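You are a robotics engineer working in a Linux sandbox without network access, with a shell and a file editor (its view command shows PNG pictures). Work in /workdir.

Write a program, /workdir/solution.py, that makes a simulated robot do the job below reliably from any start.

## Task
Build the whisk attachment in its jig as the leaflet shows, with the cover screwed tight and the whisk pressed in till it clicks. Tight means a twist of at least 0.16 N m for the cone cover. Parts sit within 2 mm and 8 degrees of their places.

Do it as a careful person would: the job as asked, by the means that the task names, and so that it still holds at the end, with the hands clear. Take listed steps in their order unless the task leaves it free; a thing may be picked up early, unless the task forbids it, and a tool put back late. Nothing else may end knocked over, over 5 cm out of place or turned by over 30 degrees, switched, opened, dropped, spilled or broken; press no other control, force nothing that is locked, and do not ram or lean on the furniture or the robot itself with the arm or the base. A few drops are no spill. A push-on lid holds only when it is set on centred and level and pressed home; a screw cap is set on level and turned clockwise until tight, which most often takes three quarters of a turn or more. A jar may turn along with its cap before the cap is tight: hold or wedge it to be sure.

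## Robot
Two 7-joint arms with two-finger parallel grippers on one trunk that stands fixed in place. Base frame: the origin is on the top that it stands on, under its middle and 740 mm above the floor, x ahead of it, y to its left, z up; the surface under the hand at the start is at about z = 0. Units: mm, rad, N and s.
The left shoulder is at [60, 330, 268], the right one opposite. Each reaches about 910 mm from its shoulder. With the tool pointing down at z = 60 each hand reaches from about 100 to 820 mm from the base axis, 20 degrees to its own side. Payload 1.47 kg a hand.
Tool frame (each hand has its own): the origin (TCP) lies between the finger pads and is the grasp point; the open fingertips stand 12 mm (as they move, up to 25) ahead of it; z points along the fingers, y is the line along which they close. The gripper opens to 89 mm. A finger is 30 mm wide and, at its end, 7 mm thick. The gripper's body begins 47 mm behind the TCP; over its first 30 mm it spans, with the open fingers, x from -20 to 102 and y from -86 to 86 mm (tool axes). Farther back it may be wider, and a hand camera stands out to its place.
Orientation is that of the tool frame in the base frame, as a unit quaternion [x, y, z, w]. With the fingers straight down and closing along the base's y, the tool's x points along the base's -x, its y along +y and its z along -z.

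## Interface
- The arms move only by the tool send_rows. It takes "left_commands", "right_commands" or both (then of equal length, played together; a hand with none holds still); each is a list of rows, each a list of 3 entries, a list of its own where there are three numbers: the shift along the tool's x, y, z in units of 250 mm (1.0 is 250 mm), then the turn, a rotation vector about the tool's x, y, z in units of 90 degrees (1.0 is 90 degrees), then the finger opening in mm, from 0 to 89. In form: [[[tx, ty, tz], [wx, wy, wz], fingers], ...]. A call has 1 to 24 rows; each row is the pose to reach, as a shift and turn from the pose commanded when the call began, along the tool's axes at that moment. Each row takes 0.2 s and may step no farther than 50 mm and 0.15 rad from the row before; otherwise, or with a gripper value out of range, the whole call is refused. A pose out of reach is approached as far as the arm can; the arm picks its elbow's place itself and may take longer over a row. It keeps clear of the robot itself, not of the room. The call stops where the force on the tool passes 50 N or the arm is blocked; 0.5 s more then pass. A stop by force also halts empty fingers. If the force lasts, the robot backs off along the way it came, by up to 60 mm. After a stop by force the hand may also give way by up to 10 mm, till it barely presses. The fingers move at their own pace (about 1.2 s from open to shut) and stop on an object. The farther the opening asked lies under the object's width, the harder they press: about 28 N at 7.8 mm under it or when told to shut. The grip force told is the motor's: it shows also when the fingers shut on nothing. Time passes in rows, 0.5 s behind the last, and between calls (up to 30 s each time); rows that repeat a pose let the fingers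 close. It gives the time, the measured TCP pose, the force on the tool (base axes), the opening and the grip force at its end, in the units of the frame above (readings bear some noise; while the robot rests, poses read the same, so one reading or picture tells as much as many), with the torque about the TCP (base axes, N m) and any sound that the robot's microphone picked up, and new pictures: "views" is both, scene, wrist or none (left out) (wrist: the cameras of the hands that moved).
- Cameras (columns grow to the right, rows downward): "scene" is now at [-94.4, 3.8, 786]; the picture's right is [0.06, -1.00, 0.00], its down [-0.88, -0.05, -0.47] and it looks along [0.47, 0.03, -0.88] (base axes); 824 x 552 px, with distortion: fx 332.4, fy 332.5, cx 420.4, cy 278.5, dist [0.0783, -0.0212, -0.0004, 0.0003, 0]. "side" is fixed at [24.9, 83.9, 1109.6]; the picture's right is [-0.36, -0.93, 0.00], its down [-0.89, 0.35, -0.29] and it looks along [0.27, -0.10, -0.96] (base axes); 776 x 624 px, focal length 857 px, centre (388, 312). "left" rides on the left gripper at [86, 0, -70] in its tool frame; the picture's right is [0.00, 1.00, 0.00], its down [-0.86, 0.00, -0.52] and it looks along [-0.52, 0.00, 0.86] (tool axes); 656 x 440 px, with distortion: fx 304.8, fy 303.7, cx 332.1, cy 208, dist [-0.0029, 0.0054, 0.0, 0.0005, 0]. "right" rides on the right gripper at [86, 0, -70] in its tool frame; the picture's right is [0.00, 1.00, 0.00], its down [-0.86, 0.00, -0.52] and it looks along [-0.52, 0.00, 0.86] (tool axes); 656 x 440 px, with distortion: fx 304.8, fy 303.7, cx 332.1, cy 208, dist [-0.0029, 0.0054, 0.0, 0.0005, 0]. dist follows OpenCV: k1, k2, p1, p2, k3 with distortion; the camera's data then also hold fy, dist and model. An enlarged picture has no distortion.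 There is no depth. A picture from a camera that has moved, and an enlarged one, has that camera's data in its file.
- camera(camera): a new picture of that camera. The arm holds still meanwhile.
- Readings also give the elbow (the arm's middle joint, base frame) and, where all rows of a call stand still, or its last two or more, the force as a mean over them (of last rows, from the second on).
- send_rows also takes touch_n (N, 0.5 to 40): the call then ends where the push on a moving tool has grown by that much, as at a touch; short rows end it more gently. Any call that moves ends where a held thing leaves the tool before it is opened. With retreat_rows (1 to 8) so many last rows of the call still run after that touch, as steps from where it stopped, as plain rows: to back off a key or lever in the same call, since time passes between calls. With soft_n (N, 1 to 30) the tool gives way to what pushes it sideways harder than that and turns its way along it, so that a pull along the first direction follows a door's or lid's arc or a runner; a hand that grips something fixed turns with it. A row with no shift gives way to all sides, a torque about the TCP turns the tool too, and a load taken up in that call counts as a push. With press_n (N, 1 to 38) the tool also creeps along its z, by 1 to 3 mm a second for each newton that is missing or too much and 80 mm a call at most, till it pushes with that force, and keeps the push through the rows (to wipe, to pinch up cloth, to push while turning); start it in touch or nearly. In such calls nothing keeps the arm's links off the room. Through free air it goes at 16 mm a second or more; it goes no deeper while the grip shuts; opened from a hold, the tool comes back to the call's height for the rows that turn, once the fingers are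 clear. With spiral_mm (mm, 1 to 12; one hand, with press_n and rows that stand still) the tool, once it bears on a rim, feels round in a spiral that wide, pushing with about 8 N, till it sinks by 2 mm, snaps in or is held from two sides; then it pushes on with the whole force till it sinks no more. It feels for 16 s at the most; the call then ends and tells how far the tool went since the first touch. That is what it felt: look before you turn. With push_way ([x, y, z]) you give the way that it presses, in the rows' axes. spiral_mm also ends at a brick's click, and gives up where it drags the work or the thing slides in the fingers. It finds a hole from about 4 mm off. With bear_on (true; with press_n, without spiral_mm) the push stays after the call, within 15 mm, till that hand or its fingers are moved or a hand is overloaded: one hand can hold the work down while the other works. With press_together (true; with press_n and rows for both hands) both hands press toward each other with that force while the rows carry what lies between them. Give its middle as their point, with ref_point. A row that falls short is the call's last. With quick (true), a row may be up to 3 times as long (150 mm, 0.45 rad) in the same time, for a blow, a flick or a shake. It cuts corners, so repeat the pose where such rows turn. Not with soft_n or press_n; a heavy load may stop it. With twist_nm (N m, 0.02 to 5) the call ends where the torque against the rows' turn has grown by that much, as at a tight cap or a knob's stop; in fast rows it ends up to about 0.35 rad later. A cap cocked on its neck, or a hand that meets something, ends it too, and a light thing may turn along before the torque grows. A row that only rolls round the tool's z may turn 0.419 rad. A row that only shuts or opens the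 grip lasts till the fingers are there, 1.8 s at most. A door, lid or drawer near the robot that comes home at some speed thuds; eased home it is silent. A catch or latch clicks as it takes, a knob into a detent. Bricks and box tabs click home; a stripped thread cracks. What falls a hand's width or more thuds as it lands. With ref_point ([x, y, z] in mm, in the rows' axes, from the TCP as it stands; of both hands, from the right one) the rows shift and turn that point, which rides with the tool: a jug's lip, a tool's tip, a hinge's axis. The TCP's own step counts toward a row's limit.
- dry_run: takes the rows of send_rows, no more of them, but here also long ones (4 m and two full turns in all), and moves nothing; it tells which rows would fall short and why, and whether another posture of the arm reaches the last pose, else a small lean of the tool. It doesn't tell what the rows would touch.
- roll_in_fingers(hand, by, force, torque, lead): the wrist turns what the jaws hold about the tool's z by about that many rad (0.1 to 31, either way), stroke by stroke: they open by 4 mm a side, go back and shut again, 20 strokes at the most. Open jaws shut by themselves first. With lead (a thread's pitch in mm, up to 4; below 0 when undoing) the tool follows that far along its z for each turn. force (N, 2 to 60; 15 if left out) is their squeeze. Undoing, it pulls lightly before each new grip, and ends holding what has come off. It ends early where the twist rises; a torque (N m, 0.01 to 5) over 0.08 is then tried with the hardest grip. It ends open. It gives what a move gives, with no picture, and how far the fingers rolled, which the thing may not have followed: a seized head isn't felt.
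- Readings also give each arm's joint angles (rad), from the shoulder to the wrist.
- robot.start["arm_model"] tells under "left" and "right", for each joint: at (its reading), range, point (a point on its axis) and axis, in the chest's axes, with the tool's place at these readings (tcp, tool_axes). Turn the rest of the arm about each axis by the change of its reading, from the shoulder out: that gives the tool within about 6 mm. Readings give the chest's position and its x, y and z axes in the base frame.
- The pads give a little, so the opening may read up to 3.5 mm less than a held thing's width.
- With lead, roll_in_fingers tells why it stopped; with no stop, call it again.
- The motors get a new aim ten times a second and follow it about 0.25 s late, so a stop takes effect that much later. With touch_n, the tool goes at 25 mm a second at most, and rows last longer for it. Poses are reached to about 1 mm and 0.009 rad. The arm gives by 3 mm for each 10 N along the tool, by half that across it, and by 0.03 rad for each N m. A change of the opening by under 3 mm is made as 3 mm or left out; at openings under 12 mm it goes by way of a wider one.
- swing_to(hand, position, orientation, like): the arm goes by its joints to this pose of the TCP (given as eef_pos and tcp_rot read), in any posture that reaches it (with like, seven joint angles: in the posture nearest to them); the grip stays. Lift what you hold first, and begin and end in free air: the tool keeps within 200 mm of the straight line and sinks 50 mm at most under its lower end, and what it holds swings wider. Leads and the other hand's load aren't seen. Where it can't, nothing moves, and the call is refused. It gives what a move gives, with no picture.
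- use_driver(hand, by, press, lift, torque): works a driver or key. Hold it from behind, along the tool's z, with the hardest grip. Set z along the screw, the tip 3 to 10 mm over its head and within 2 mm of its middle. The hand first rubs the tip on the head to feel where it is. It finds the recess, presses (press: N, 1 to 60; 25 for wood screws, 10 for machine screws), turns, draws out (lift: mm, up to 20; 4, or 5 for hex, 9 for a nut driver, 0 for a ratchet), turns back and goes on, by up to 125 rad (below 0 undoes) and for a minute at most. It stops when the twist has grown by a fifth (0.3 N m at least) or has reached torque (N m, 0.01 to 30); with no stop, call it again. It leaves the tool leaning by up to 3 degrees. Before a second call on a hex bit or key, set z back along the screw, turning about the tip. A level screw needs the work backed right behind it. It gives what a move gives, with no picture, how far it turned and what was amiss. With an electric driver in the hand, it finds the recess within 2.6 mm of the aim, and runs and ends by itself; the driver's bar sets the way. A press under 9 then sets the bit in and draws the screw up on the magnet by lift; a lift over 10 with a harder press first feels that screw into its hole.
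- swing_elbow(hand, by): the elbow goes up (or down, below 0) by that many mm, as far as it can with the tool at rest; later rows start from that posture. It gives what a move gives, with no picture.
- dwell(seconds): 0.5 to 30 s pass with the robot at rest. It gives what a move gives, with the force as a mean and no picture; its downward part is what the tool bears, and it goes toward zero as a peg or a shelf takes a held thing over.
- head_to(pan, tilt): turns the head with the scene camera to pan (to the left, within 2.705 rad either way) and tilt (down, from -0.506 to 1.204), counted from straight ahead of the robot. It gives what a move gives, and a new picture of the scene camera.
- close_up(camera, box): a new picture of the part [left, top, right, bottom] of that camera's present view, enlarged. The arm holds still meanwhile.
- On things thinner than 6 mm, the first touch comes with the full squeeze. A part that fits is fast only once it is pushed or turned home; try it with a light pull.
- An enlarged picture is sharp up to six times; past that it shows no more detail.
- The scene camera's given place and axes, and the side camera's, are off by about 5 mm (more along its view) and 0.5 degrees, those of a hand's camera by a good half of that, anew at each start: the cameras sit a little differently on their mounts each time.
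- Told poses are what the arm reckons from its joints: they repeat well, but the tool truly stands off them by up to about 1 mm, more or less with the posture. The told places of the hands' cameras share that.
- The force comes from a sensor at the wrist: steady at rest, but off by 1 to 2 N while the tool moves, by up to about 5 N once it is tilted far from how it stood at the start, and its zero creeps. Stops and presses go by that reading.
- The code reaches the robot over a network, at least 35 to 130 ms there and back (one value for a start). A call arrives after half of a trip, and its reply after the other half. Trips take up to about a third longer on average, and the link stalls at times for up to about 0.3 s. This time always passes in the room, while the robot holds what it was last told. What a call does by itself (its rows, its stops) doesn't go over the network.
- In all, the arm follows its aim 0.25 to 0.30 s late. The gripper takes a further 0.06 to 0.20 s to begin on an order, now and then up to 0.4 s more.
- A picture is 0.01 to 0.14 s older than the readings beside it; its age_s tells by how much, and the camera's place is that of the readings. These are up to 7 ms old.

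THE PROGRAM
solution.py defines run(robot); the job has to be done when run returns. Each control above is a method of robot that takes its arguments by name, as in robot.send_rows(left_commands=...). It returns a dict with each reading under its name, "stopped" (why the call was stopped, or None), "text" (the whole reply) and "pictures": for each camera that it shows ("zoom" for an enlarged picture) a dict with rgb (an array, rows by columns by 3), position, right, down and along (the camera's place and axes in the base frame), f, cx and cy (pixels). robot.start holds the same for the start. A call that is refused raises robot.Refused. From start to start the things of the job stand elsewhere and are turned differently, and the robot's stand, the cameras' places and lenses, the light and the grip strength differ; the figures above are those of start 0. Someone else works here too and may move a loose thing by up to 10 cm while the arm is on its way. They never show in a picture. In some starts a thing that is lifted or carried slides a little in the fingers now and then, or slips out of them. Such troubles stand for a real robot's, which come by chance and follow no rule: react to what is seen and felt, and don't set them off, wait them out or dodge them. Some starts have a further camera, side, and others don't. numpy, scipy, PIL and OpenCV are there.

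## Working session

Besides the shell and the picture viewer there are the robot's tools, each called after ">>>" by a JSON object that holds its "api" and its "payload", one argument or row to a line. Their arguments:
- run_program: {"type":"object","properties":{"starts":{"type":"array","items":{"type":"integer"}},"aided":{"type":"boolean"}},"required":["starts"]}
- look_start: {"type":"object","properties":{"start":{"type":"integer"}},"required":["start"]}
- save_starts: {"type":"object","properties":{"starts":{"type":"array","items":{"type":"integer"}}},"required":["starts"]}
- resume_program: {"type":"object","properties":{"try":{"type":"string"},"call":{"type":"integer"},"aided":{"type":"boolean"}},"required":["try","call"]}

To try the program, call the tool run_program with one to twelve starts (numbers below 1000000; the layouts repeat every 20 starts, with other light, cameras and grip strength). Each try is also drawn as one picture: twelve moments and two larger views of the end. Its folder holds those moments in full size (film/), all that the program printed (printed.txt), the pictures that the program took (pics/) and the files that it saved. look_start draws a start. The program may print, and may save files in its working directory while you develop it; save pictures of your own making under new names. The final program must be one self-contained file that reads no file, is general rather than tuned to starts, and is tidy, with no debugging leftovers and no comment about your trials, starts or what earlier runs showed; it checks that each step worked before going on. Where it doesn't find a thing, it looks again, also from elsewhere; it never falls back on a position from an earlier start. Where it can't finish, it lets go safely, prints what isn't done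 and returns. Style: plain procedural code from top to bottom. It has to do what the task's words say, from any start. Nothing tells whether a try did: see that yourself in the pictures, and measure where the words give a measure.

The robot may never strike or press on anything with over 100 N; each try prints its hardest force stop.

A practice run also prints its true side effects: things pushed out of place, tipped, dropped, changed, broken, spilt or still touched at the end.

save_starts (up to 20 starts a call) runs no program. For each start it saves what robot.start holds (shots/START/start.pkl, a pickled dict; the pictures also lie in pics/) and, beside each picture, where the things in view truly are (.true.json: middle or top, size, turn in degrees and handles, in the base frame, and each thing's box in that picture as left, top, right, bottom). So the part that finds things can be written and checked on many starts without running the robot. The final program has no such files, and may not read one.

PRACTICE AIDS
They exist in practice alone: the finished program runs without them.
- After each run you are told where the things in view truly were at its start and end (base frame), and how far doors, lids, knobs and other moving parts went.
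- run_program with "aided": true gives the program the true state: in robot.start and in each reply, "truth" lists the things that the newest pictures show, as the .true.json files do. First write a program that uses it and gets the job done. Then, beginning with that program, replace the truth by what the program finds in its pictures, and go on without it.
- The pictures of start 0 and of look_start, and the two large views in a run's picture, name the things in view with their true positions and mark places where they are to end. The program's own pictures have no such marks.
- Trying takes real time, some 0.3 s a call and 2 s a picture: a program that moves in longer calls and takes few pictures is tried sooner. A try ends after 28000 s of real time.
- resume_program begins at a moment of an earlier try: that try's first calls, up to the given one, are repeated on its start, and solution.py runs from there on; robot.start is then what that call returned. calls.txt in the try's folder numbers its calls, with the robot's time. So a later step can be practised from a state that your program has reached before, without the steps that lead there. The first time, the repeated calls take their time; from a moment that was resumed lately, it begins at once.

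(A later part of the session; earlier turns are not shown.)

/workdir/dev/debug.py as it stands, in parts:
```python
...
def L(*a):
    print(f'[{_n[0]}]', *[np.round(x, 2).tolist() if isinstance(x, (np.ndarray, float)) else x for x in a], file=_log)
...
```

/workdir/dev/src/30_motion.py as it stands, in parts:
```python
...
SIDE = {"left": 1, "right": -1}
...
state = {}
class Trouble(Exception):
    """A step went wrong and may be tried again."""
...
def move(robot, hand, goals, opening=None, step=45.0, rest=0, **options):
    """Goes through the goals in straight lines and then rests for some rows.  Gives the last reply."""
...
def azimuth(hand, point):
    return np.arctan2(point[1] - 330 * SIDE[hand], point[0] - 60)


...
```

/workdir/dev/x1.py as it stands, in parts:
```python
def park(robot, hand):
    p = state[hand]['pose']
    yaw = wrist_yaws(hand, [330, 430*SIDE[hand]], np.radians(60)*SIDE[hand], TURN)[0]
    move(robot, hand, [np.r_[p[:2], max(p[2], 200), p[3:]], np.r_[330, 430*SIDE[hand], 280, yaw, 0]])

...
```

```bash
cd /workdir && cat dev/x1.py dev/debug.py dev/build.py dev/mont.py dev/truth.py
```

```text
def park(robot, hand):
    p = state[hand]['pose']
    yaw = wrist_yaws(hand, [330, 430*SIDE[hand]], np.radians(60)*SIDE[hand], TURN)[0]
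    move(robot, hand, [np.r_[p[:2], max(p[2], 200), p[3:]], np.r_[330, 430*SIDE[hand], 280, yaw, 0]])

def pick(robot, hand, name, spot):
    part = PARTS[name]; arm = state[hand]
    yaw = azimuth(hand, spot) + SIDE[hand]*np.radians(70)
    wide = part['width'] + 14
    p = arm['pose']
    hover = np.r_[spot[:2], part['height'] + 50, yaw, 0]
    move(robot, hand, [np.r_[p[:2], 135, p[3:]], np.r_[spot[:2], 135, yaw, 0], hover], wide, rest=2)
    view = hand_view(robot, hand, np.r_[spot[:2], part['height']/2], part['radius'] + 12 + part['height']*.3)
    pose, share = locate(view, name, (np.r_[spot[:2], 0], np.eye(3)), 10)
    if share < 0.4: raise Trouble('not found')
    grasp = np.r_[pose[0][:2], part['hold'] + tip_reach(part['width']), yaw, 0]
    move(robot, hand, [raised(grasp, part['height'] - part['hold'] + 6)])
    move(robot, hand, [grasp], step=5, touch_n=4)
    set_fingers(robot, hand, SHUT)
    m = measured_pose(hand); A = tool_axes(m)
    arm['held'] = (A.T @ (pose[0] - m[:3]), A.T @ pose[1])
    L('held0', P_(arm['held']))

def in_hand(robot, hand, name):
    arm = state[hand]; part = PARTS[name]
    m = measured_pose(hand); A = tool_axes(m)
    guess = (m[:3] + A @ arm['held'][0], A @ arm['held'][1])
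    view = hand_view(robot, hand, guess[0] + UP*part['height']/2, part['radius'] + 5 + part['height']*.3)
    pose, share = locate(view, name, guess, 4, any_turn=part['folds'] > 3, rise=2, lean=0.03)
    arm['held'] = (A.T @ (pose[0] - m[:3]), A.T @ pose[1])
    L('held', P_(arm['held']), 'vs guess', pose[0] - guess[0], float(np.degrees(wrap(heading(pose[1]) - heading(guess[1]), TURN/max(1,part['folds'])))))

def tool_for(hand, position, yaw):
    A = tool_axes(np.r_[0,0,0,yaw,0])
    return np.r_[position - A @ state[hand]['held'][0], yaw, 0]

def part_yaw(hand, yaw): return heading(tool_axes(np.r_[0,0,0,yaw,0]) @ state[hand]['held'][1])

def seat(hand, name): return np.r_[state[hand]['jig'][0][:2], PARTS[name]['seat']]

def look(robot, hand, name, guess=None, above=-np.inf, half=None):
    part = PARTS[name]
    guess = guess or (seat(hand, name), np.eye(3))
    view = hand_view(robot, hand, guess[0] + UP*part['height']*.7, half or part['radius'] + 8)
    return view, locate(view, name, guess, 3, rise=1.5, above=above)[0]

TOP = dict(cup=16, bush=32, sun=33, carrier=47, planet=51, ring=51, spindle=51, spacer=87.2, bearing=87.2, cover=87.2, seal=87.2)
def step(robot, name, spot, k=0):
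    hand = 'left' if spot[1] > 60 else 'right'; other = 'right' if hand == 'left' else 'left'
    part = PARTS[name]; arm = state[hand]
    mark(name)
    if abs(state[other]['pose'][1]) < 400: park(robot, other)
    if arm['jig'] is None:
        calibrate(robot, hand, (np.array([380, -50, 8.]), np.eye(3))); L('mount', arm['mount']*[1,1,1,1e3,1e3,1e3], P_(arm['jig']))
    pick(robot, hand, name, spot)
    J = arm['jig'][0]; top = TOP[name.split()[0]]
    yaw = azimuth(hand, J) + SIDE[hand]*np.radians(70)
    def nearest(want, period):
        ys = wrist_yaws(hand, J, want - part_yaw(hand, 0), period); return ys[np.abs(ys - yaw).argmin()]
    if name == 'cup': yaw = nearest(heading(arm['jig'][1]) + TURN/4, TURN/2)
    if name == 'carrier': yaw = nearest(heading(arm['jig'][1]), TURN/3)
    p = arm['pose']
    hov = tool_for(hand, np.r_[J[:2], top + 12] + spin(yaw) @ [35, 0, 0], yaw)
    high = max(hov[2], tool_for(hand, np.r_[J[:2], max(top + 12, 60)], yaw)[2])
    move(robot, hand, [np.r_[p[:2], high, p[3:]], np.r_[hov[:2], high, hov[3:]], hov], rest=2)
    in_hand(robot, hand, name)
    target = seat(hand, name)
    if name == 'cup':
        view = hand_view(robot, hand, J, 60); pose, _ = fit(view, 'jig', arm['jig'], rise=1.5)
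        target = pose[0]; yaw = nearest(heading(pose[1]) + TURN/4, TURN/2)
    if name == 'bush': target[:2] = look(robot, hand, 'cup', above=18)[1][0][:2]
    if name == 'sun pinion': target[:2] = look(robot, hand, 'bush', above=29)[1][0][:2]
    if name == 'carrier': target[:2] = look(robot, hand, 'sun pinion', above=33)[1][0][:2]
    if name == 'planet':
        view, sun = look(robot, hand, 'sun pinion', above=40, half=28)
        car = locate(view, 'carrier', (seat(hand, 'carrier'), np.eye(3)), 3, rise=1.5, above=32)[0]
        a = heading(car[1]) + wrap(heading(arm['jig'][1]) + k*TURN/3 - heading(car[1]), TURN/3)
        target[:2] = (car[0] + spin(a) @ PIN_SPOTS[0])[:2]
        a = np.arctan2(*(target - sun[0])[1::-1])
        want = 2*a - heading(sun[1]) + np.pi + TURN/24
        ys = wrist_yaws(hand, J, want - part_yaw(hand, 0), TURN/12)
        ok = [y for y in ys if 33 < abs(np.degrees(wrap(y - a, np.pi))) < 66]
        yaw = min(ok, key=lambda y: abs(y - yaw))
    if name in ('ring gear', 'spindle'):
        view, sun = look(robot, hand, 'sun pinion', above=40, half=28)
        pl = []
        for j in range(3):
            pl.append(locate(view, 'planet', (seat(hand, 'planet') + arm['jig'][1] @ PIN_SPOTS[j], np.eye(3)), 3, rise=1.5)[0])
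        c = np.mean([q[0] for q in pl], 0); an = [np.arctan2(*(q[0] - c)[1::-1]) for q in pl]
        if name == 'spindle':
            target[:2] = c[:2]; yaw = nearest(np.angle(np.sum(np.exp(3j*np.array(an))))/3, TURN/3)
        else:
            ph = np.array([a + (heading(q[1]) - a)/3 for a, q in zip(an, pl)]); L('ring phases', np.degrees(wrap(ph, TURN/36)))
            target[:2] = c[:2]; yaw = nearest(np.angle(np.sum(np.exp(36j*ph)))/36, TURN/36)
    if name in ('spacer', 'bearing', 'cover', 'seal'): target[:2] = look(robot, hand, 'spindle', above=70 if name != 'seal' else 76, half=22)[1][0][:2]
    over = tool_for(hand, np.r_[target[:2], top + 4], yaw)
    move(robot, hand, [np.r_[over[:2], hov[2], over[3:]], over], rest=2)
    L('aim error', (measured_pose(hand) - over)*[1,1,1,57.3,57.3])
    end = tool_for(hand, target - UP*1.5, yaw)
    if name == 'planet': end[2] = 47.3 + 25.2
    r = move(robot, hand, [end], step=3, touch_n=6)
    L('part bottom', measured_pose(hand)[:3] + tool_axes(measured_pose(hand)) @ arm['held'][0], 'target', target)
    if name == 'cover': mark('cover on'); return
    set_fingers(robot, hand, reading(hand, 'width') + 5)
    move(robot, hand, [np.r_[arm['pose'][:2], max(top, target[2] + part['height']) + 35, arm['pose'][3:]], hov + [0,0,max(0, target[2] + part['height'] - top),0,0]], rest=2)
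    look(robot, hand, name, guess=(target, np.eye(3)), above=target[2] + part['height']*.5, half=part['radius'] + 12)

NAMES = {'gearbox cup': 'cup', 'wide bush': 'bush', 'sun pinion': 'sun pinion', 'planet carrier': 'carrier', 'planet gear': 'planet', 'ring gear': 'ring gear', 'output spindle': 'spindle', 'spacer': 'spacer', 'spindle bearing': 'bearing', 'cone cover': 'cover', 'splash seal': 'seal'}
def run(robot):
    begin(robot)
    state['todo'] = [(n, np.array(t['centre'])) for tn, n in NAMES.items() for t in robot.start['truth'] if t['name'] == tn]
    park(robot, 'left')
    calibrate(robot, 'right', (np.array([380, -50, 8.]), np.eye(3))); L('mount', state['right']['mount']*[1,1,1,1e3,1e3,1e3], P_(state['right']['jig']))
    park(robot, 'right')
    calibrate(robot, 'left', (np.array([380, -50, 8.]), np.eye(3))); L('mount', state['left']['mount']*[1,1,1,1e3,1e3,1e3], P_(state['left']['jig']))
    resumed(robot)
def resumed(robot):
    while state['todo']:
        n, spot = state['todo'][0]
        try:
            step(robot, n, spot, sum(q[0] == 'planet' for q in state['todo']))
        except Trouble as e:
            L('trouble', e)
            hand = 'left' if spot[1] > 60 else 'right'
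            move(robot, hand, [raised(state[hand]['pose'], 120)]); robot.camera(camera='scene')
            t = min((t for t in robot.truth if NAMES.get(t['name']) == n), key=lambda t: np.linalg.norm(t['centre'] - spot))
            if np.linalg.norm(t['centre'] - spot) < 3: return
            state['todo'][0] = (n, np.array(t['centre'])); continue
        state['todo'].pop(0)
        if n == 'cover': break

# ======== dev wrapper
import pickle, time, base64
_log = open('log.txt', 'w', buffering=1); _n = [0]; _rec = []
def L(*a):
    print(f'[{_n[0]}]', *[np.round(x, 2).tolist() if isinstance(x, (np.ndarray, float)) else x for x in a], file=_log)
def P_(pose): return f"{np.round(pose[0],2).tolist()} yaw {np.degrees(heading(pose[1])):.1f} tilt {np.degrees(tilt(pose[1])):.1f}"
class _Rob:
    def __init__(s, r): s._r = r; s.start = r.start; s.Refused = r.Refused
    def __getattr__(s, k):
        def f(**kw):
            _n[0] += 1
            r = getattr(s._r, k)(**kw)
            if k == 'dry_run': L('dry', r['text'][:150])
            elif k not in ('close_up', 'camera'):
                h = kw.get('hand') or ('left' if 'left_commands' in kw else 'right')
                extra = [l for l in r['text'].split('\n') if not l.startswith(('time_s', 'left_', 'right_', 'chest', 'head pan')) and 'joints allow' not in l]
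                extra = ' | '.join(extra).replace("the force on the tool changed by as much as was asked; the commanded pose now lies on the row's line, as far along as the tool got", 'TOUCH')
                m = measured_pose_of(r, h)
                L(k[:4], h[0], r['time_s'], r[h + '_eef_pos'], m, 'F', r[h + '_wrist_force'], 'Tz', r[h + '_wrist_torque'][2], 'w', r[h + '_width'], {a: b for a, b in kw.items() if 'commands' not in a and a != 'hand'} or '', extra)
                if 'truth' in r and r['truth']: s.truth = r['truth']
            elif 'truth' in r: s.truth = r['truth']
            return r
        return f
def measured_pose_of(r, h):
    a = Rotation.from_quat(r[h + '_tcp_rot']).as_matrix()
    return f"y{np.degrees(np.arctan2(-a[0,1],a[1,1])):.1f} l{np.degrees(np.arctan2(a[2,0],-a[2,2])):.1f}"
_make_view = make_view
def make_view(picture, position=None):
    v = _make_view(picture, position); v['call'] = _n[0]; return v
_fit = fit; _k = [0]
def fit(view, name, pose, *a, **k):
    out, share = _fit(view, name, pose, *a, **k)
    if view.get('quiet'): return out, share
    _k[0] += 1
    L('   fit', _k[0], name, P_(out), 'moved', out[0] - pose[0], 'share', float(share))
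    im = view['rgb'][:, :, ::-1].copy()
    above = a[2] if len(a) > 2 else k.get('above', -np.inf)
    e = seen_edges(view, name, out, above)
    if len(e):
        for u, v in project(view, e[:, :3] @ out[1].T + out[0]): cv2.circle(im, (int(u * 8), int(v * 8)), 6, (0, 255, 0), -1, cv2.LINE_AA, 3)
    cv2.putText(im, f'{_k[0]} c{_n[0]} {name} {share:.2f}', (100, 20), 0, 0.6, (0, 255, 255), 2)
    cv2.imwrite(f'fit{_k[0]:03d}.jpg', im)
    _rec.append(dict(k=_k[0], name=name, pose=pose, out=out, share=share, a=a, kw=k, view={q: view[q] for q in ('eye', 'axes', 'focal', 'centre', 'call')}))
    return out, share
def mark(tag):
    L('MARK', tag)
    pickle.dump({k: ({q: w for q, w in v.items() if q != 'pictures'} if k == 'readings' else v) for k, v in state.items()}, open(f'state_{_n[0]}.pkl', 'wb'))
_run = run
def run(robot):
    r = _Rob(robot)
    try:
        if RESUME:
            state.update(pickle.loads(base64.b64decode(RESUME[1]))); _n[0] = RESUME[0]
            resumed(r)
        else:
            _run(r)
    finally:
        pickle.dump(_rec, open('fits.pkl', 'wb'))
import sys,glob,base64
# build.py [extra.py ...] [--resume run call] [--final]
a=sys.argv[1:]
src=''.join(open(f).read() for f in sorted(glob.glob('/workdir/dev/src/*.py')))
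if '--final' in a:
    open('/workdir/solution.py','w').write(src.rstrip()+'\n'); sys.exit()
res='None'
if '--resume' in a:
    i=a.index('--resume'); run,call=a[i+1],int(a[i+2]); del a[i:i+3]
    res=repr((call,base64.b64encode(open(glob.glob(f'/workdir/runs/{run}*')[0]+f'/state_{call}.pkl','rb').read()).decode()))
open('/workdir/solution.py','w').write(src+''.join(open(f).read() for f in a)+f'\nRESUME = {res}\n'+open('/workdir/dev/debug.py').read())
import sys,glob,cv2,numpy as np,os
run=glob.glob(f'/workdir/runs/{sys.argv[1]}*')[0]; ks=[]
for a in sys.argv[2:]:
    ks+=list(range(int(a.split('-')[0]),int(a.split('-')[1])+1)) if '-' in a else [a if a[0]=='p' else int(a)]
if os.path.exists('/workdir/tmp/m.jpg'): os.remove('/workdir/tmp/m.jpg')
W=400 if len(ks)>6 else 520; n=4 if len(ks)>6 else 3
ims=[cv2.imread(f'{run}/fit{k:03d}.jpg' if isinstance(k,int) else glob.glob(f'{run}/pics/{int(k[1:]):03d}_*.png')[0]) for k in ks]
ims=[cv2.resize(i[:,(i.shape[1]-int(i.shape[0]*1.1))//2:][:,:int(i.shape[0]*1.1)],(W,int(W/1.1)),interpolation=cv2.INTER_AREA) for i in ims if i is not None]
n=min(n,len(ims))
while len(ims)%n: ims.append(ims[0]*0)
cv2.imwrite('/workdir/tmp/m.jpg',np.vstack([np.hstack(ims[k:k+n]) for k in range(0,len(ims),n)]),[1,90])
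import json,glob
def truth(s):
    d={}
    for f in sorted(glob.glob(f'/workdir/shots/{s}/pics/*.true.json')):
        for t in json.load(open(f))['things']:
            d[(t['name'],tuple(t['centre']))]=t
    return sorted(d.values(),key=lambda t:t['name'])
if __name__=='__main__':
    for s in range(20):
        T=truth(s)
        print('==',s,len(T),'; '.join(f"{t['name'].split()[0][:4]}{t['name'].split()[-1][:4]} {int(t['centre'][0])},{int(t['centre'][1])},{int(t['centre'][2])}"+(f" y{int(t['yaw'])}" if t['name'] in('leaflet','balloon whisk','whisk holder') else '')+(f" T{t['tilt']}" if t['tilt'] else '') for t in T))
    import collections
    print(collections.Counter((t['name'],tuple(t['size'])) for s in range(20) for t in truth(s)))
```

```bash
cd /workdir && rm -f tmp/m.jpg && python3 dev/mont.py 009 17-26 && ls runs/009_start0 && cat runs/009_start0/calls.txt | head -40
```

```text
calls.txt
film
film.png
fit001.jpg
fit002.jpg
fit003.jpg
fit004.jpg
fit005.jpg
fit006.jpg
fit007.jpg
fit008.jpg
fit009.jpg
fit010.jpg
fit011.jpg
fit012.jpg
fit013.jpg
fit014.jpg
fit015.jpg
fit016.jpg
fit017.jpg
fit018.jpg
fit019.jpg
fit020.jpg
fit021.jpg
fit022.jpg
fit023.jpg
fit024.jpg
fit025.jpg
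fit026.jpg
fits.pkl
log.txt
pics
printed.txt
solution.py
state_18.pkl
state_32.pkl
state_46.pkl
state_51.pkl
1 2.5 s send_rows
2 4.5 s send_rows
3 4.5 s close_up
4 6.3 s send_rows
5 6.3 s close_up
6 9.2 s send_rows
7 9.3 s close_up
8 12.2 s send_rows
9 12.3 s close_up
10 15.2 s send_rows
11 18.8 s send_rows
12 18.9 s close_up
13 20.6 s send_rows
14 20.7 s close_up
15 23.6 s send_rows
16 23.7 s close_up
17 26.6 s send_rows
18 26.7 s close_up
19 30.0 s send_rows
20 34.3 s send_rows
21 34.3 s close_up
22 35.7 s send_rows
23 37.0 s send_rows
24 39.1 s send_rows
25 40.4 s send_rows
26 40.5 s close_up
27 40.6 s close_up
28 42.7 s send_rows
29 44.3 s send_rows
30 45.5 s send_rows
31 46.9 s send_rows
32 47.0 s close_up
33 50.4 s send_rows
34 54.4 s send_rows
35 54.5 s close_up
36 55.4 s send_rows
37 56.4 s send_rows
38 58.0 s send_rows
39 60.2 s send_rows
40 60.3 s close_up
```

View /workdir/tmp/m.jpg

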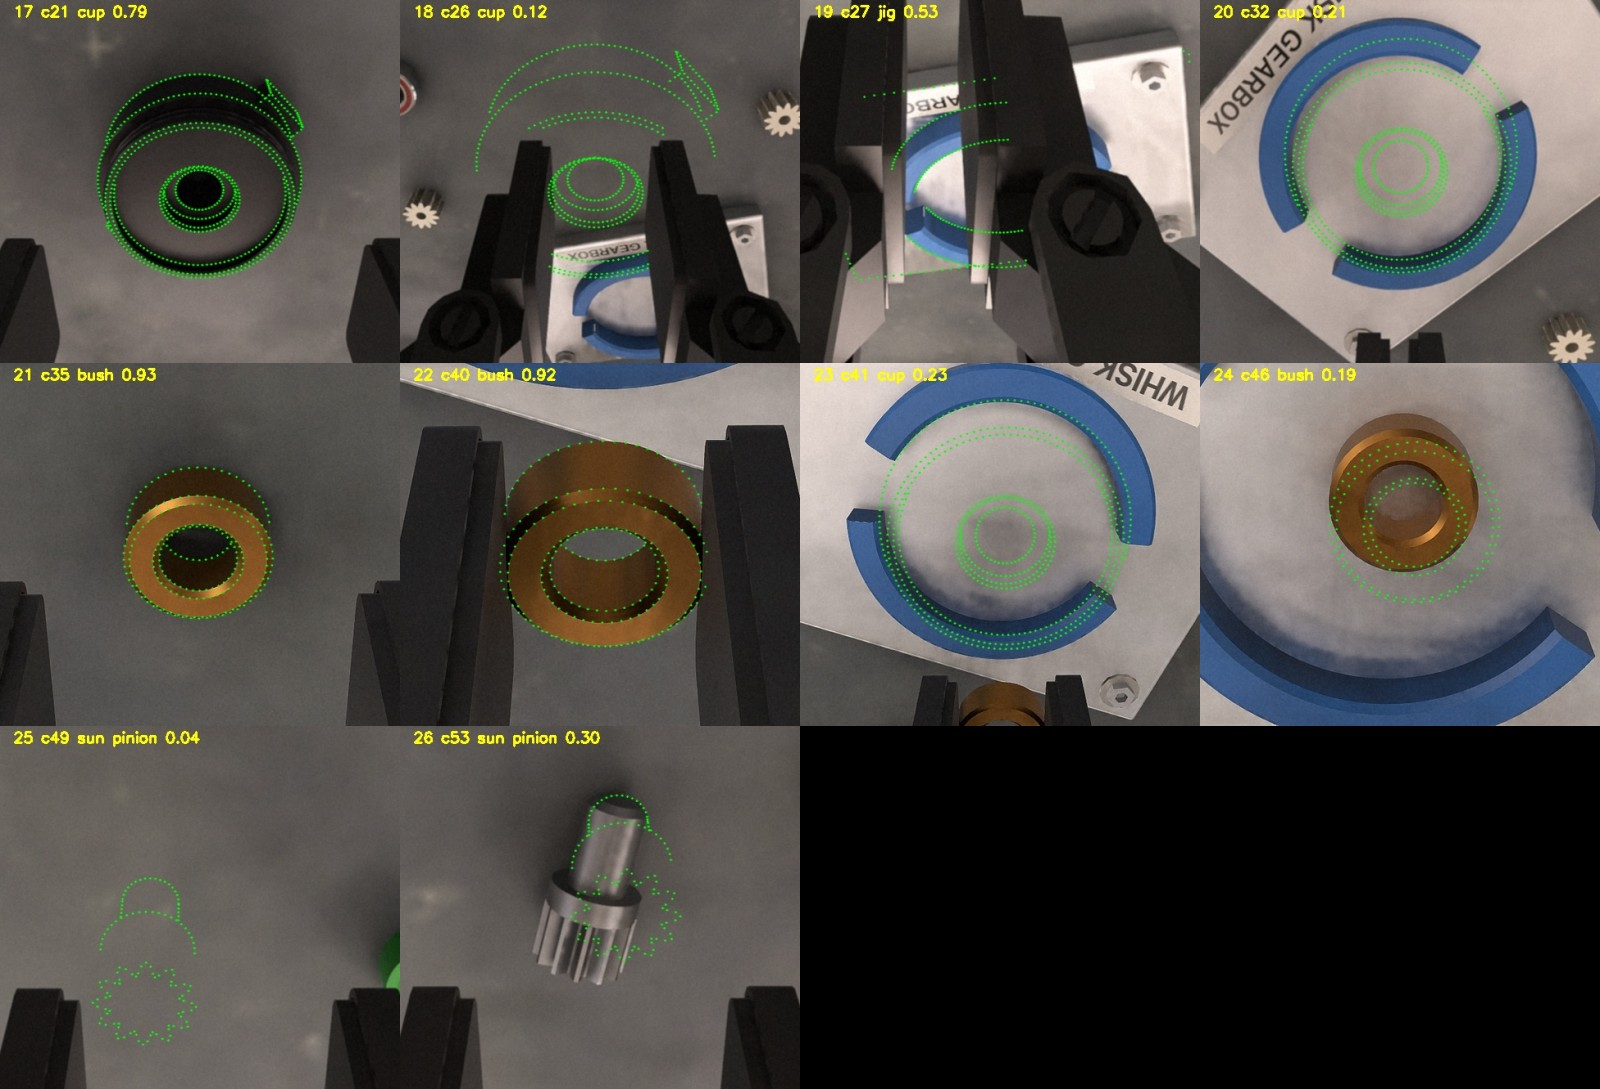

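```bash
cd /workdir && cat runs/009_start0/printed.txt | head -40; ls runs/009_start0/film runs/009_start0/pics; cat runs/009_start0/calls.txt | tail -16
```

```text
runs/009_start0/film:
00_0s.png
01_6s.png
02_19s.png
03_27s.png
04_34s.png
05_40s.png
06_54s.png
07_60s.png
08_65s.png
09_71s.png
10_79s.png
11_79s.png

runs/009_start0/pics:
000_left.json
000_left.png
000_right.json
000_right.png
000_scene.json
000_scene.png
000_side.json
000_side.png
003_zoom.json
003_zoom.png
006_zoom.json
006_zoom.png
008_zoom.json
008_zoom.png
011_zoom.json
011_zoom.png
015_zoom.json
015_zoom.png
017_zoom.json
017_zoom.png
019_zoom.json
019_zoom.png
022_zoom.json
022_zoom.png
026_zoom.json
026_zoom.png
032_zoom.json
032_zoom.png
033_zoom.json
033_zoom.png
039_zoom.json
039_zoom.png
043_zoom.json
043_zoom.png
049_zoom.json
049_zoom.png
050_zoom.json
050_zoom.png
056_zoom.json
056_zoom.png
060_zoom.json
060_zoom.png
062_scene.json
062_scene.png
064_zoom.json
064_zoom.png
066_scene.json
066_scene.png
40 60.3 s close_up
41 60.4 s close_up
42 62.2 s send_rows
43 63.8 s send_rows
44 65.5 s send_rows
45 66.9 s send_rows
46 66.9 s close_up
47 70.6 s send_rows
48 73.8 s send_rows
49 73.9 s close_up
50 75.2 s send_rows
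51 75.3 s camera
52 77.5 s send_rows
53 77.5 s close_up
54 78.9 s send_rows
55 78.9 s camera
```

View /workdir/runs/009_start0/film.png

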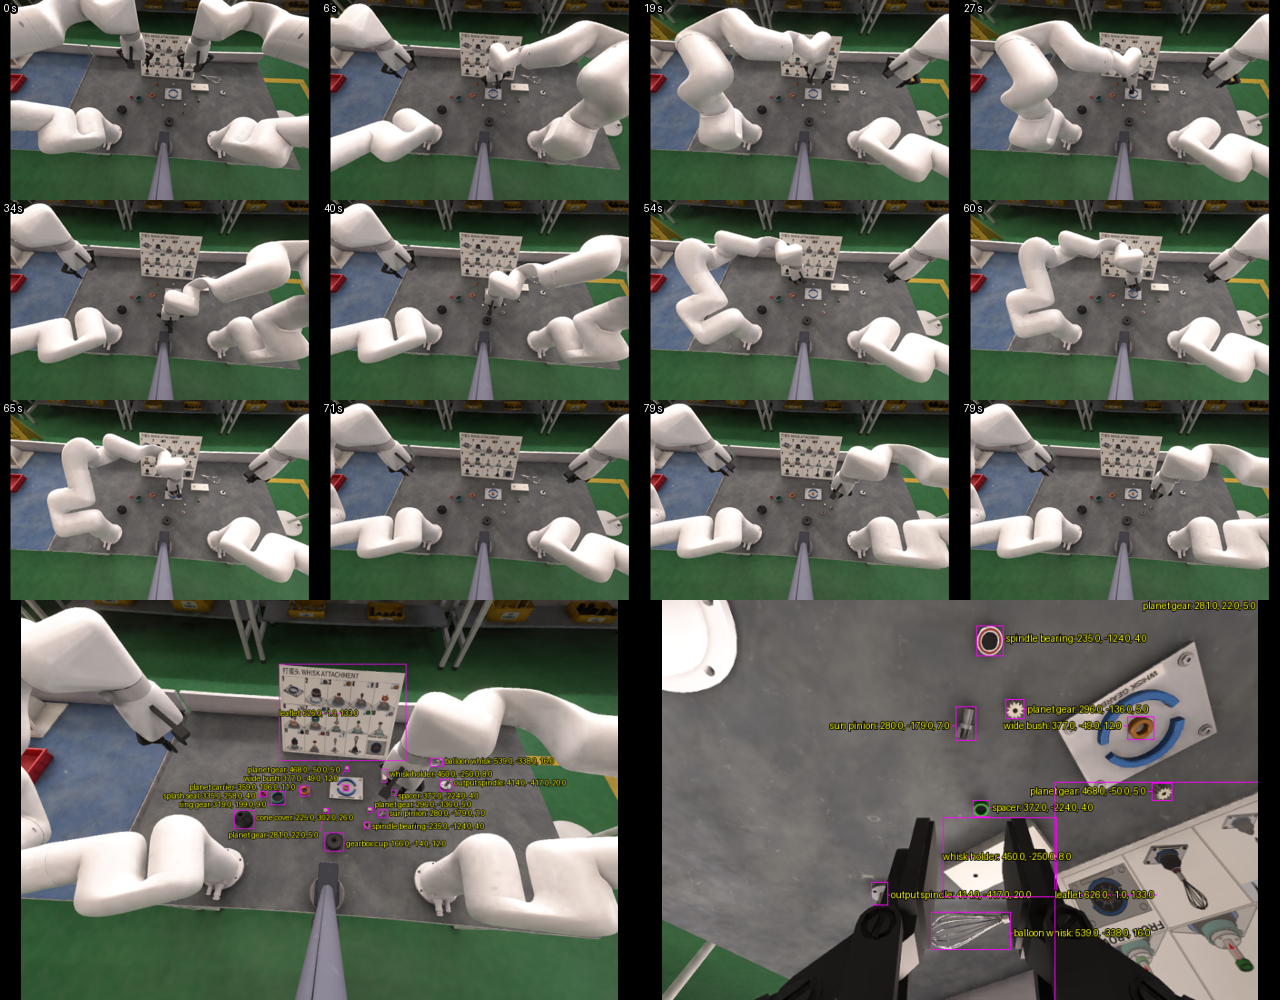

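```bash
cd /workdir
python3 dev/truth.py | cut -c1-420 | sed -n '1,21p'; python3 - <<'E'
import pickle,numpy as np
s=pickle.load(open('/workdir/shots/0/start.pkl','rb'))
print(s.keys()); 
import pprint; pprint.pprint(s['arm_model']['right'],width=200)
E
```

```text
== 0 16 ballwhis 539,-338,16 y64 T82; conecove 225,302,26; gearcup 160,-28,12; leafleaf 626,-1,133 y-92; outpspin 414,-417,20; plancarr 359,106,11; plangear 468,-50,5; plangear 296,-136,5; plangear 281,22,5; ringgear 319,199,9; spacspac 372,-224,4; spinbear 235,-124,4; splaseal 335,258,4; sunpini 327,-235,15; whishold 450,-250,8 y-90; widebush 462,75,4
== 1 16 ballwhis 459,-19,15 y106 T83; conecove 341,226,26; gearcup 362,392,12; leafleaf 624,70,133 y-90; outpspin 146,172,20; plancarr 450,150,11; plangear 277,204,5; plangear 286,149,5; plangear 327,172,5; ringgear 474,73,9; spacspac 292,-28,4; spinbear 287,52,4; splaseal 185,-17,4; sunpini 277,-167,15; whishold 450,-150,8 y-90; widebush 269,265,4
== 2 16 ballwhis 339,-204,15 y165 T83; conecove 355,355,26; gearcup 198,217,12; leafleaf 632,13,133 y-90; outpspin 217,-174,20; plancarr 451,190,11; plangear 460,117,5; plangear 473,-49,5; plangear 279,-63,5; ringgear 296,257,9; spacspac 459,81,4; spinbear 362,-97,4; splaseal 125,242,4; sunpini 272,46,15; whishold 450,-200,8 y-90; widebush 186,54,4
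== 3 16 ballwhis 322,59,21 y-180 T87; conecove 97,53,26; gearcup 149,206,12; leafleaf 533,25,133 y-91; outpspin 255,154,20; plancarr 271,-147,11; plangear 199,41,5; plangear 336,118,5; plangear 215,-174,5; ringgear 289,234,9; spacspac 380,-15,4; spinbear 137,-262,4; splaseal 375,295,4; sunpini 187,-11,15; whishold 350,-200,8 y-90; widebush 355,203,4
== 4 16 ballwhis 405,-142,15 y137 T83; conecove 244,341,26; gearcup 347,149,12; leafleaf 624,20,133 y-90; outpspin 508,-326,20; plancarr 189,107,11; plangear 460,90,5; plangear 481,-44,5; plangear 240,78,5; ringgear 347,235,9; spacspac 184,-185,4; spinbear 560,-259,4; splaseal 269,22,4; sunpini 486,22,15; whishold 431,-222,8 y-88; widebush 79,-54,4
== 5 16 ballwhis 342,-483,15 y-177 T83; conecove 232,-162,26; gearcup 149,31,12; leafleaf 555,39,133 y-41; outpspin 637,-396,20; plancarr 151,-128,11; plangear 437,-343,5; plangear 518,-266,5; plangear 452,-375,5; ringgear 252,-14,9; spacspac 255,-323,4; spinbear 338,-255,4; splaseal 304,20,4; sunpini 334,-347,15; whishold 601,-247,8 y-45; widebush 229,178,4
== 6 16 ballwhis 308,-145,15 y-162 T83; conecove 472,161,26; gearcup 463,-12,12; leafleaf 624,-80,133 y-90; outpspin 471,-91,20; plancarr 290,163,11; plangear 266,-223,5; plangear 133,-233,5; plangear 522,-315,5; ringgear 433,254,9; spacspac 127,-47,4; spinbear 388,-430,4; splaseal 219,55,4; sunpini 335,-328,15; whishold 450,-300,8 y-90; widebush 330,74,4
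== 7 16 ballwhis 343,-307,15 y20 T83; conecove 297,278,26; gearcup 144,9,12; leafleaf 574,20,133 y-90; outpspin 214,114,20; plancarr 352,411,11; plangear 223,-229,5; plangear 264,-214,5; plangear 416,-76,5; ringgear 407,124,9; spacspac 233,-161,4; spinbear 181,-277,4; splaseal 235,-25,4; sunpini 81,-252,15; whishold 400,-200,8 y-90; widebush 345,181,4
== 8 15 ballwhis 490,-271,16 y71 T82; conecove 448,335,26; gearcup 119,112,12; leafleaf 625,123,133 y-90; outpspin 359,-157,20; plangear 365,-53,5; plangear 425,-59,5; plangear 235,-5,5; ringgear 219,231,9; spacspac 448,-256,4; spinbear 302,-108,4; splaseal 237,168,4; sunpini 468,93,15; whishold 450,-150,8 y-90; widebush 255,61,4
== 9 16 ballwhis 400,-467,16 y25 T82; conecove 242,-24,26; gearcup 155,119,12; leafleaf 523,69,133 y-46; outpspin 385,-269,20; plancarr 358,-32,11; plangear 542,-292,5; plangear 504,-175,5; plangear 510,-124,5; ringgear 178,-139,9; spacspac 253,-159,4; spinbear 490,-259,4; splaseal 334,-202,4; sunpini 303,-72,15; whishold 601,-247,8 y-45; widebush 174,20,4
== 10 16 ballwhis 399,-85,15 y-103 T83; conecove 294,189,26; gearcup 399,214,12; leafleaf 615,9,133 y-90; outpspin 213,217,20; plancarr 207,-86,11; plangear 384,-241,5; plangear 332,108,5; plangear 481,52,5; ringgear 169,-3,9; spacspac 229,107,4; spinbear 359,-331,4; splaseal 351,355,4; sunpini 273,-71,15; whishold 450,-200,8 y-90; widebush 442,142,4
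== 11 16 ballwhis 223,-182,16 y-158 T82; conecove 483,290,26; gearcup 273,295,12; leafleaf 631,-43,133 y-91; outpspin 353,-191,20; plancarr 316,75,11; plangear 460,-35,5; plangear 231,-87,5; plangear 480,-76,5; ringgear 269,-12,9; spacspac 405,-144,4; spinbear 454,-152,4; splaseal 345,130,4; sunpini 119,-211,15; whishold 450,-250,8 y-90; widebush 374,271,4
== 12 16 ballwhis 282,-184,17 y153 T85; conecove 363,-317,26; gearcup 290,112,12; leafleaf 633,-43,133 y-90; outpspin 501,-182,20; plancarr 221,-61,11; plangear 411,-258,5; plangear 191,-284,5; plangear 289,-328,5; ringgear 127,82,9; spacspac 457,-6,4; spinbear 301,-102,4; splaseal 387,-41,4; sunpini 510,-397,15; whishold 450,-350,8 y-90; widebush 273,13,4
== 13 16 ballwhis 425,-67,20 y165 T86; conecove 95,112,26; gearcup 395,300,12; leafleaf 630,18,133 y-91; outpspin 406,-311,20; plancarr 207,35,11; plangear 388,-198,5; plangear 354,-155,5; plangear 357,-107,5; ringgear 378,121,9; spacspac 254,-100,4; spinbear 107,-160,4; splaseal 301,-61,4; sunpini 463,12,15; whishold 450,-200,8 y-90; widebush 295,42,4
== 14 16 ballwhis 389,-48,15 y-2 T83; conecove 368,287,26; gearcup 176,250,12; leafleaf 527,32,133 y-91; outpspin 243,118,20; plancarr 81,36,11; plangear 389,21,5; plangear 159,-194,5; plangear 196,-138,5; ringgear 244,337,9; spacspac 134,51,4; spinbear 100,-183,4; splaseal 352,104,4; sunpini 128,-9,15; whishold 350,-200,8 y-90; widebush 181,58,4
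== 15 16 ballwhis 480,-424,15 y44 T83; conecove 336,288,26; gearcup 351,101,12; leafleaf 623,-76,133 y-87; outpspin 379,-334,20; plancarr 200,250,11; plangear 301,-139,5; plangear 471,-60,5; plangear 346,-167,5; ringgear 222,-60,9; spacspac 277,17,4; spinbear 263,-353,4; splaseal 331,206,4; sunpini 271,-239,15; whishold 450,-250,8 y-90; widebush 145,89,4
== 16 16 ballwhis 267,-201,16 y-156 T82; conecove 249,230,26; gearcup 265,-36,12; leafleaf 566,77,133 y-90; outpspin 164,88,20; plancarr 299,303,11; plangear 173,252,5; plangear 356,-45,5; plangear 420,-265,5; ringgear 271,474,9; spacspac 242,55,4; spinbear 227,-311,4; splaseal 379,150,4; sunpini 475,-211,15; whishold 400,-150,8 y-90; widebush 96,48,4
== 17 16 ballwhis 364,-8,23 y123 T91; conecove 257,185,26; gearcup 117,220,12; leafleaf 524,-30,133 y-90; outpspin 205,-368,20; plancarr 148,-116,11; plangear 296,-166,5; plangear 188,-311,5; plangear 223,-185,5; ringgear 367,117,9; spacspac 267,84,4; spinbear 367,-7,4; splaseal 362,273,4; sunpini 114,-167,15; whishold 350,-250,8 y-90; widebush 68,-115,4
== 18 16 ballwhis 265,-365,15 y-106 T83; conecove 298,235,26; gearcup 436,118,12; leafleaf 628,17,133 y-89; outpspin 276,-100,20; plancarr 346,117,11; plangear 201,77,5; plangear 265,22,5; plangear 376,-123,5; ringgear 320,397,9; spacspac 230,-47,4; spinbear 490,-10,4; splaseal 282,61,4; sunpini 456,-92,15; whishold 450,-200,8 y-90; widebush 340,-185,4
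== 19 16 ballwhis 148,-229,16 y-172 T82; conecove 206,338,26; gearcup 206,20,12; leafleaf 615,-13,133 y-94; outpspin 335,-107,20; plancarr 419,163,11; plangear 281,78,5; plangear 299,-26,5; plangear 298,39,5; ringgear 358,89,9; spacspac 220,-124,4; spinbear 182,-54,4; splaseal 186,219,4; sunpini 123,-88,15; whishold 450,-200,8 y-90; widebush 290,299,4
Counter({('planet gear', (13.0, 13.0, 10.0)): 60, ('balloon whisk', (47.0, 47.0, 159.0)): 20, ('cone cover', (59.0, 59.0, 52.0)): 20, ('gearbox cup', (65.0, 58.0, 24.0)): 20, ('leaflet', (420.0, 193.0, 265.0)): 20, ('output spindle', (37.0, 37.0, 41.0)): 20, ('ring gear', (46.0, 47.0, 18.0)): 20, ('spacer', (18.0, 18.0, 8.0)): 20, ('spindle bearing', (22.0, 22.0, 8.0)): 20, ('splash seal', (21.0, 21.0, 8.0)): 20, ('s
dict_keys(['stopped', 'text', 'time_s', 'left_eef_pos', 'left_tcp_rot', 'left_wrist_force', 'left_wrist_torque', 'left_width', 'left_grasp_force', 'left_joint angles', 'left_elbow', 'right_eef_pos', 'right_tcp_rot', 'right_wrist_force', 'right_wrist_torque', 'right_width', 'right_grasp_force', 'right_joint angles', 'right_elbow', 'chest position', 'chest axes', 'head pan, tilt', 'pictures', 'arm_model'])
{'at': [0.93794, -0.3749, -0.29583, 2.17363, -0.10943, 1.32959, -2.45411],
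 'axis': [[0.0, 0.0, 1.0], [-0.8063, 0.5915, 0.0], [-0.2166, -0.2952, 0.9306], [-0.6108, 0.7846, 0.1068], [0.7501, 0.6165, -0.2392], [-0.6348, 0.7727, 0.0007], [-0.0008, 0.0003, -1.0]],
 'point': [[60.0, -330.0, 0.0], [60.0, -330.0, 0.0], [-3.5, -416.5, 272.7], [36.5, -387.9, 291.1], [313.1, -171.6, 284.0], [313.1, -171.6, 284.0], [371.7, -123.3, 186.9]],
 'range': [[-3.05433, 3.05433], [-2.02458, 2.05949], [-3.05433, 3.05433], [-0.05236, 3.15905], [-3.05433, 3.05433], [-1.65806, 3.10669], [-3.05433, 3.05433]],
 'slides': [False, False, False, False, False, False, False],
 'tcp': [371.6, -123.3, 37.1],
 'tool_axes': [[-1.0, -0.0003, 0.0008], [-0.0003, 1.0, 0.0003], [-0.0008, 0.0003, -1.0]]}
```

```bash
cd /workdir && python3 - <<'E'
s=open('dev/x1.py').read()
s=s.replace("""    move(robot, hand, [np.r_[p[:2], high, p[3:]], np.r_[hov[:2], high, hov[3:]], hov], rest=2)
""","""    if move(robot, hand, [np.r_[p[:2], high, p[3:]], np.r_[hov[:2], high, hov[3:]], hov], rest=2)['stopped']: raise Trouble('stopped')
""")
s=s.replace("np.array([380, -50, 8.])","state['J0']")
s=s.replace("    park(robot, 'left')\n    calibrate","    h = [t for t in robot.start['truth'] if t['name'] == 'whisk holder'][0]['centre']; state['J0'] = np.array([h[0] - 70, h[1] + 200, 8.])\n    park(robot, 'left')\n    calibrate")
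s=s.replace("            if np.linalg.norm(t['centre'] - spot) < 3: return\n","            L('truth', t)\n            if t['tilt'] > 20 or np.linalg.norm(t['centre'] - spot) < 0.5: return\n")
s=s.replace("yaw = azimuth(hand, spot) + SIDE[hand]*np.radians(70)","yaw = azimuth(hand, spot) + SIDE[hand]*np.radians(40)")
open('dev/x1.py','w').write(s)
E
python3 dev/build.py dev/x1.py
```

```text
(no output)
```

>>> {"api": "run_program", "payload": {
  "starts": [18],
  "aided": true
}}

```text
start 18: the program ran to its end; ended at 247 s after 177 calls; force stops 0; side effects: wg cover is still touched; picture: runs/010_start18/film.png
truly, at the start (base frame, mm): gearbox cup middle [436.0, 118.0, 12.0], turned -160.0 degrees; wide bush middle [340.0, -185.0, 4.0], turned 43.0 degrees; sun pinion middle [456.0, -92.0, 15.0], turned -46.0 degrees; planet carrier middle [346.0, 117.0, 11.0], turned 64.0 degrees; planet gear middle [201.0, 77.0, 5.0], turned -55.0 degrees; planet gear middle [265.0, 22.0, 5.0], turned 112.0 degrees; planet gear middle [376.0, -123.0, 5.0], turned 91.0 degrees; ring gear middle [320.0, 397.0, 9.0], turned 143.0 degrees; output spindle middle [276.0, -100.0, 20.0], turned 86.0 degrees; spacer middle [230.0, -47.0, 4.0], turned -106.0 degrees; spindle bearing middle [490.0, -10.0, 4.0], turned -85.0 degrees; cone cover middle [298.0, 235.0, 26.0], turned -150.0 degrees; splash seal middle [282.0, 61.0, 4.0], turned 25.0 degrees; balloon whisk middle [265.0, -365.0, 15.0], turned -106.0 degrees; whisk holder middle [450.0, -200.0, 8.0], turned -90.0 degrees; leaflet middle [628.0, 17.0, 133.0], turned -89.0 degrees
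truly, at the end (base frame, mm): gearbox cup middle [380.0, 0.0, 20.0], turned -90.0 degrees; wide bush middle [381.0, 1.0, 28.0], turned 31.0 degrees; sun pinion middle [380.0, 1.0, 32.0], turned -60.0 degrees; planet carrier middle [381.0, 1.0, 40.0], turned 32.0 degrees; planet gear middle [395.0, 2.0, 42.0], turned 3.0 degrees; planet gear middle [395.0, 2.0, 52.0], turned 33.0 degrees; planet gear middle [423.0, -91.0, 5.0], turned 36.0 degrees; ring gear middle [381.0, 0.0, 38.0], turned 113.0 degrees; output spindle middle [370.0, -3.0, 69.0], turned 39.0 degrees; spacer middle [382.0, 9.0, 69.0], turned -152.0 degrees; spindle bearing middle [294.0, -351.0, 4.0], turned 141.0 degrees; cone cover middle [375.0, 1.0, 78.0], turned -144.0 degrees; splash seal middle [282.0, 61.0, 4.0], turned 25.0 degrees; balloon whisk middle [263.0, -368.0, 15.0], turned -109.0 degrees; whisk holder middle [450.0, -200.0, 8.0], turned -90.0 degrees; leaflet middle [628.0, 17.0, 133.0], turned -89.0 degrees
```

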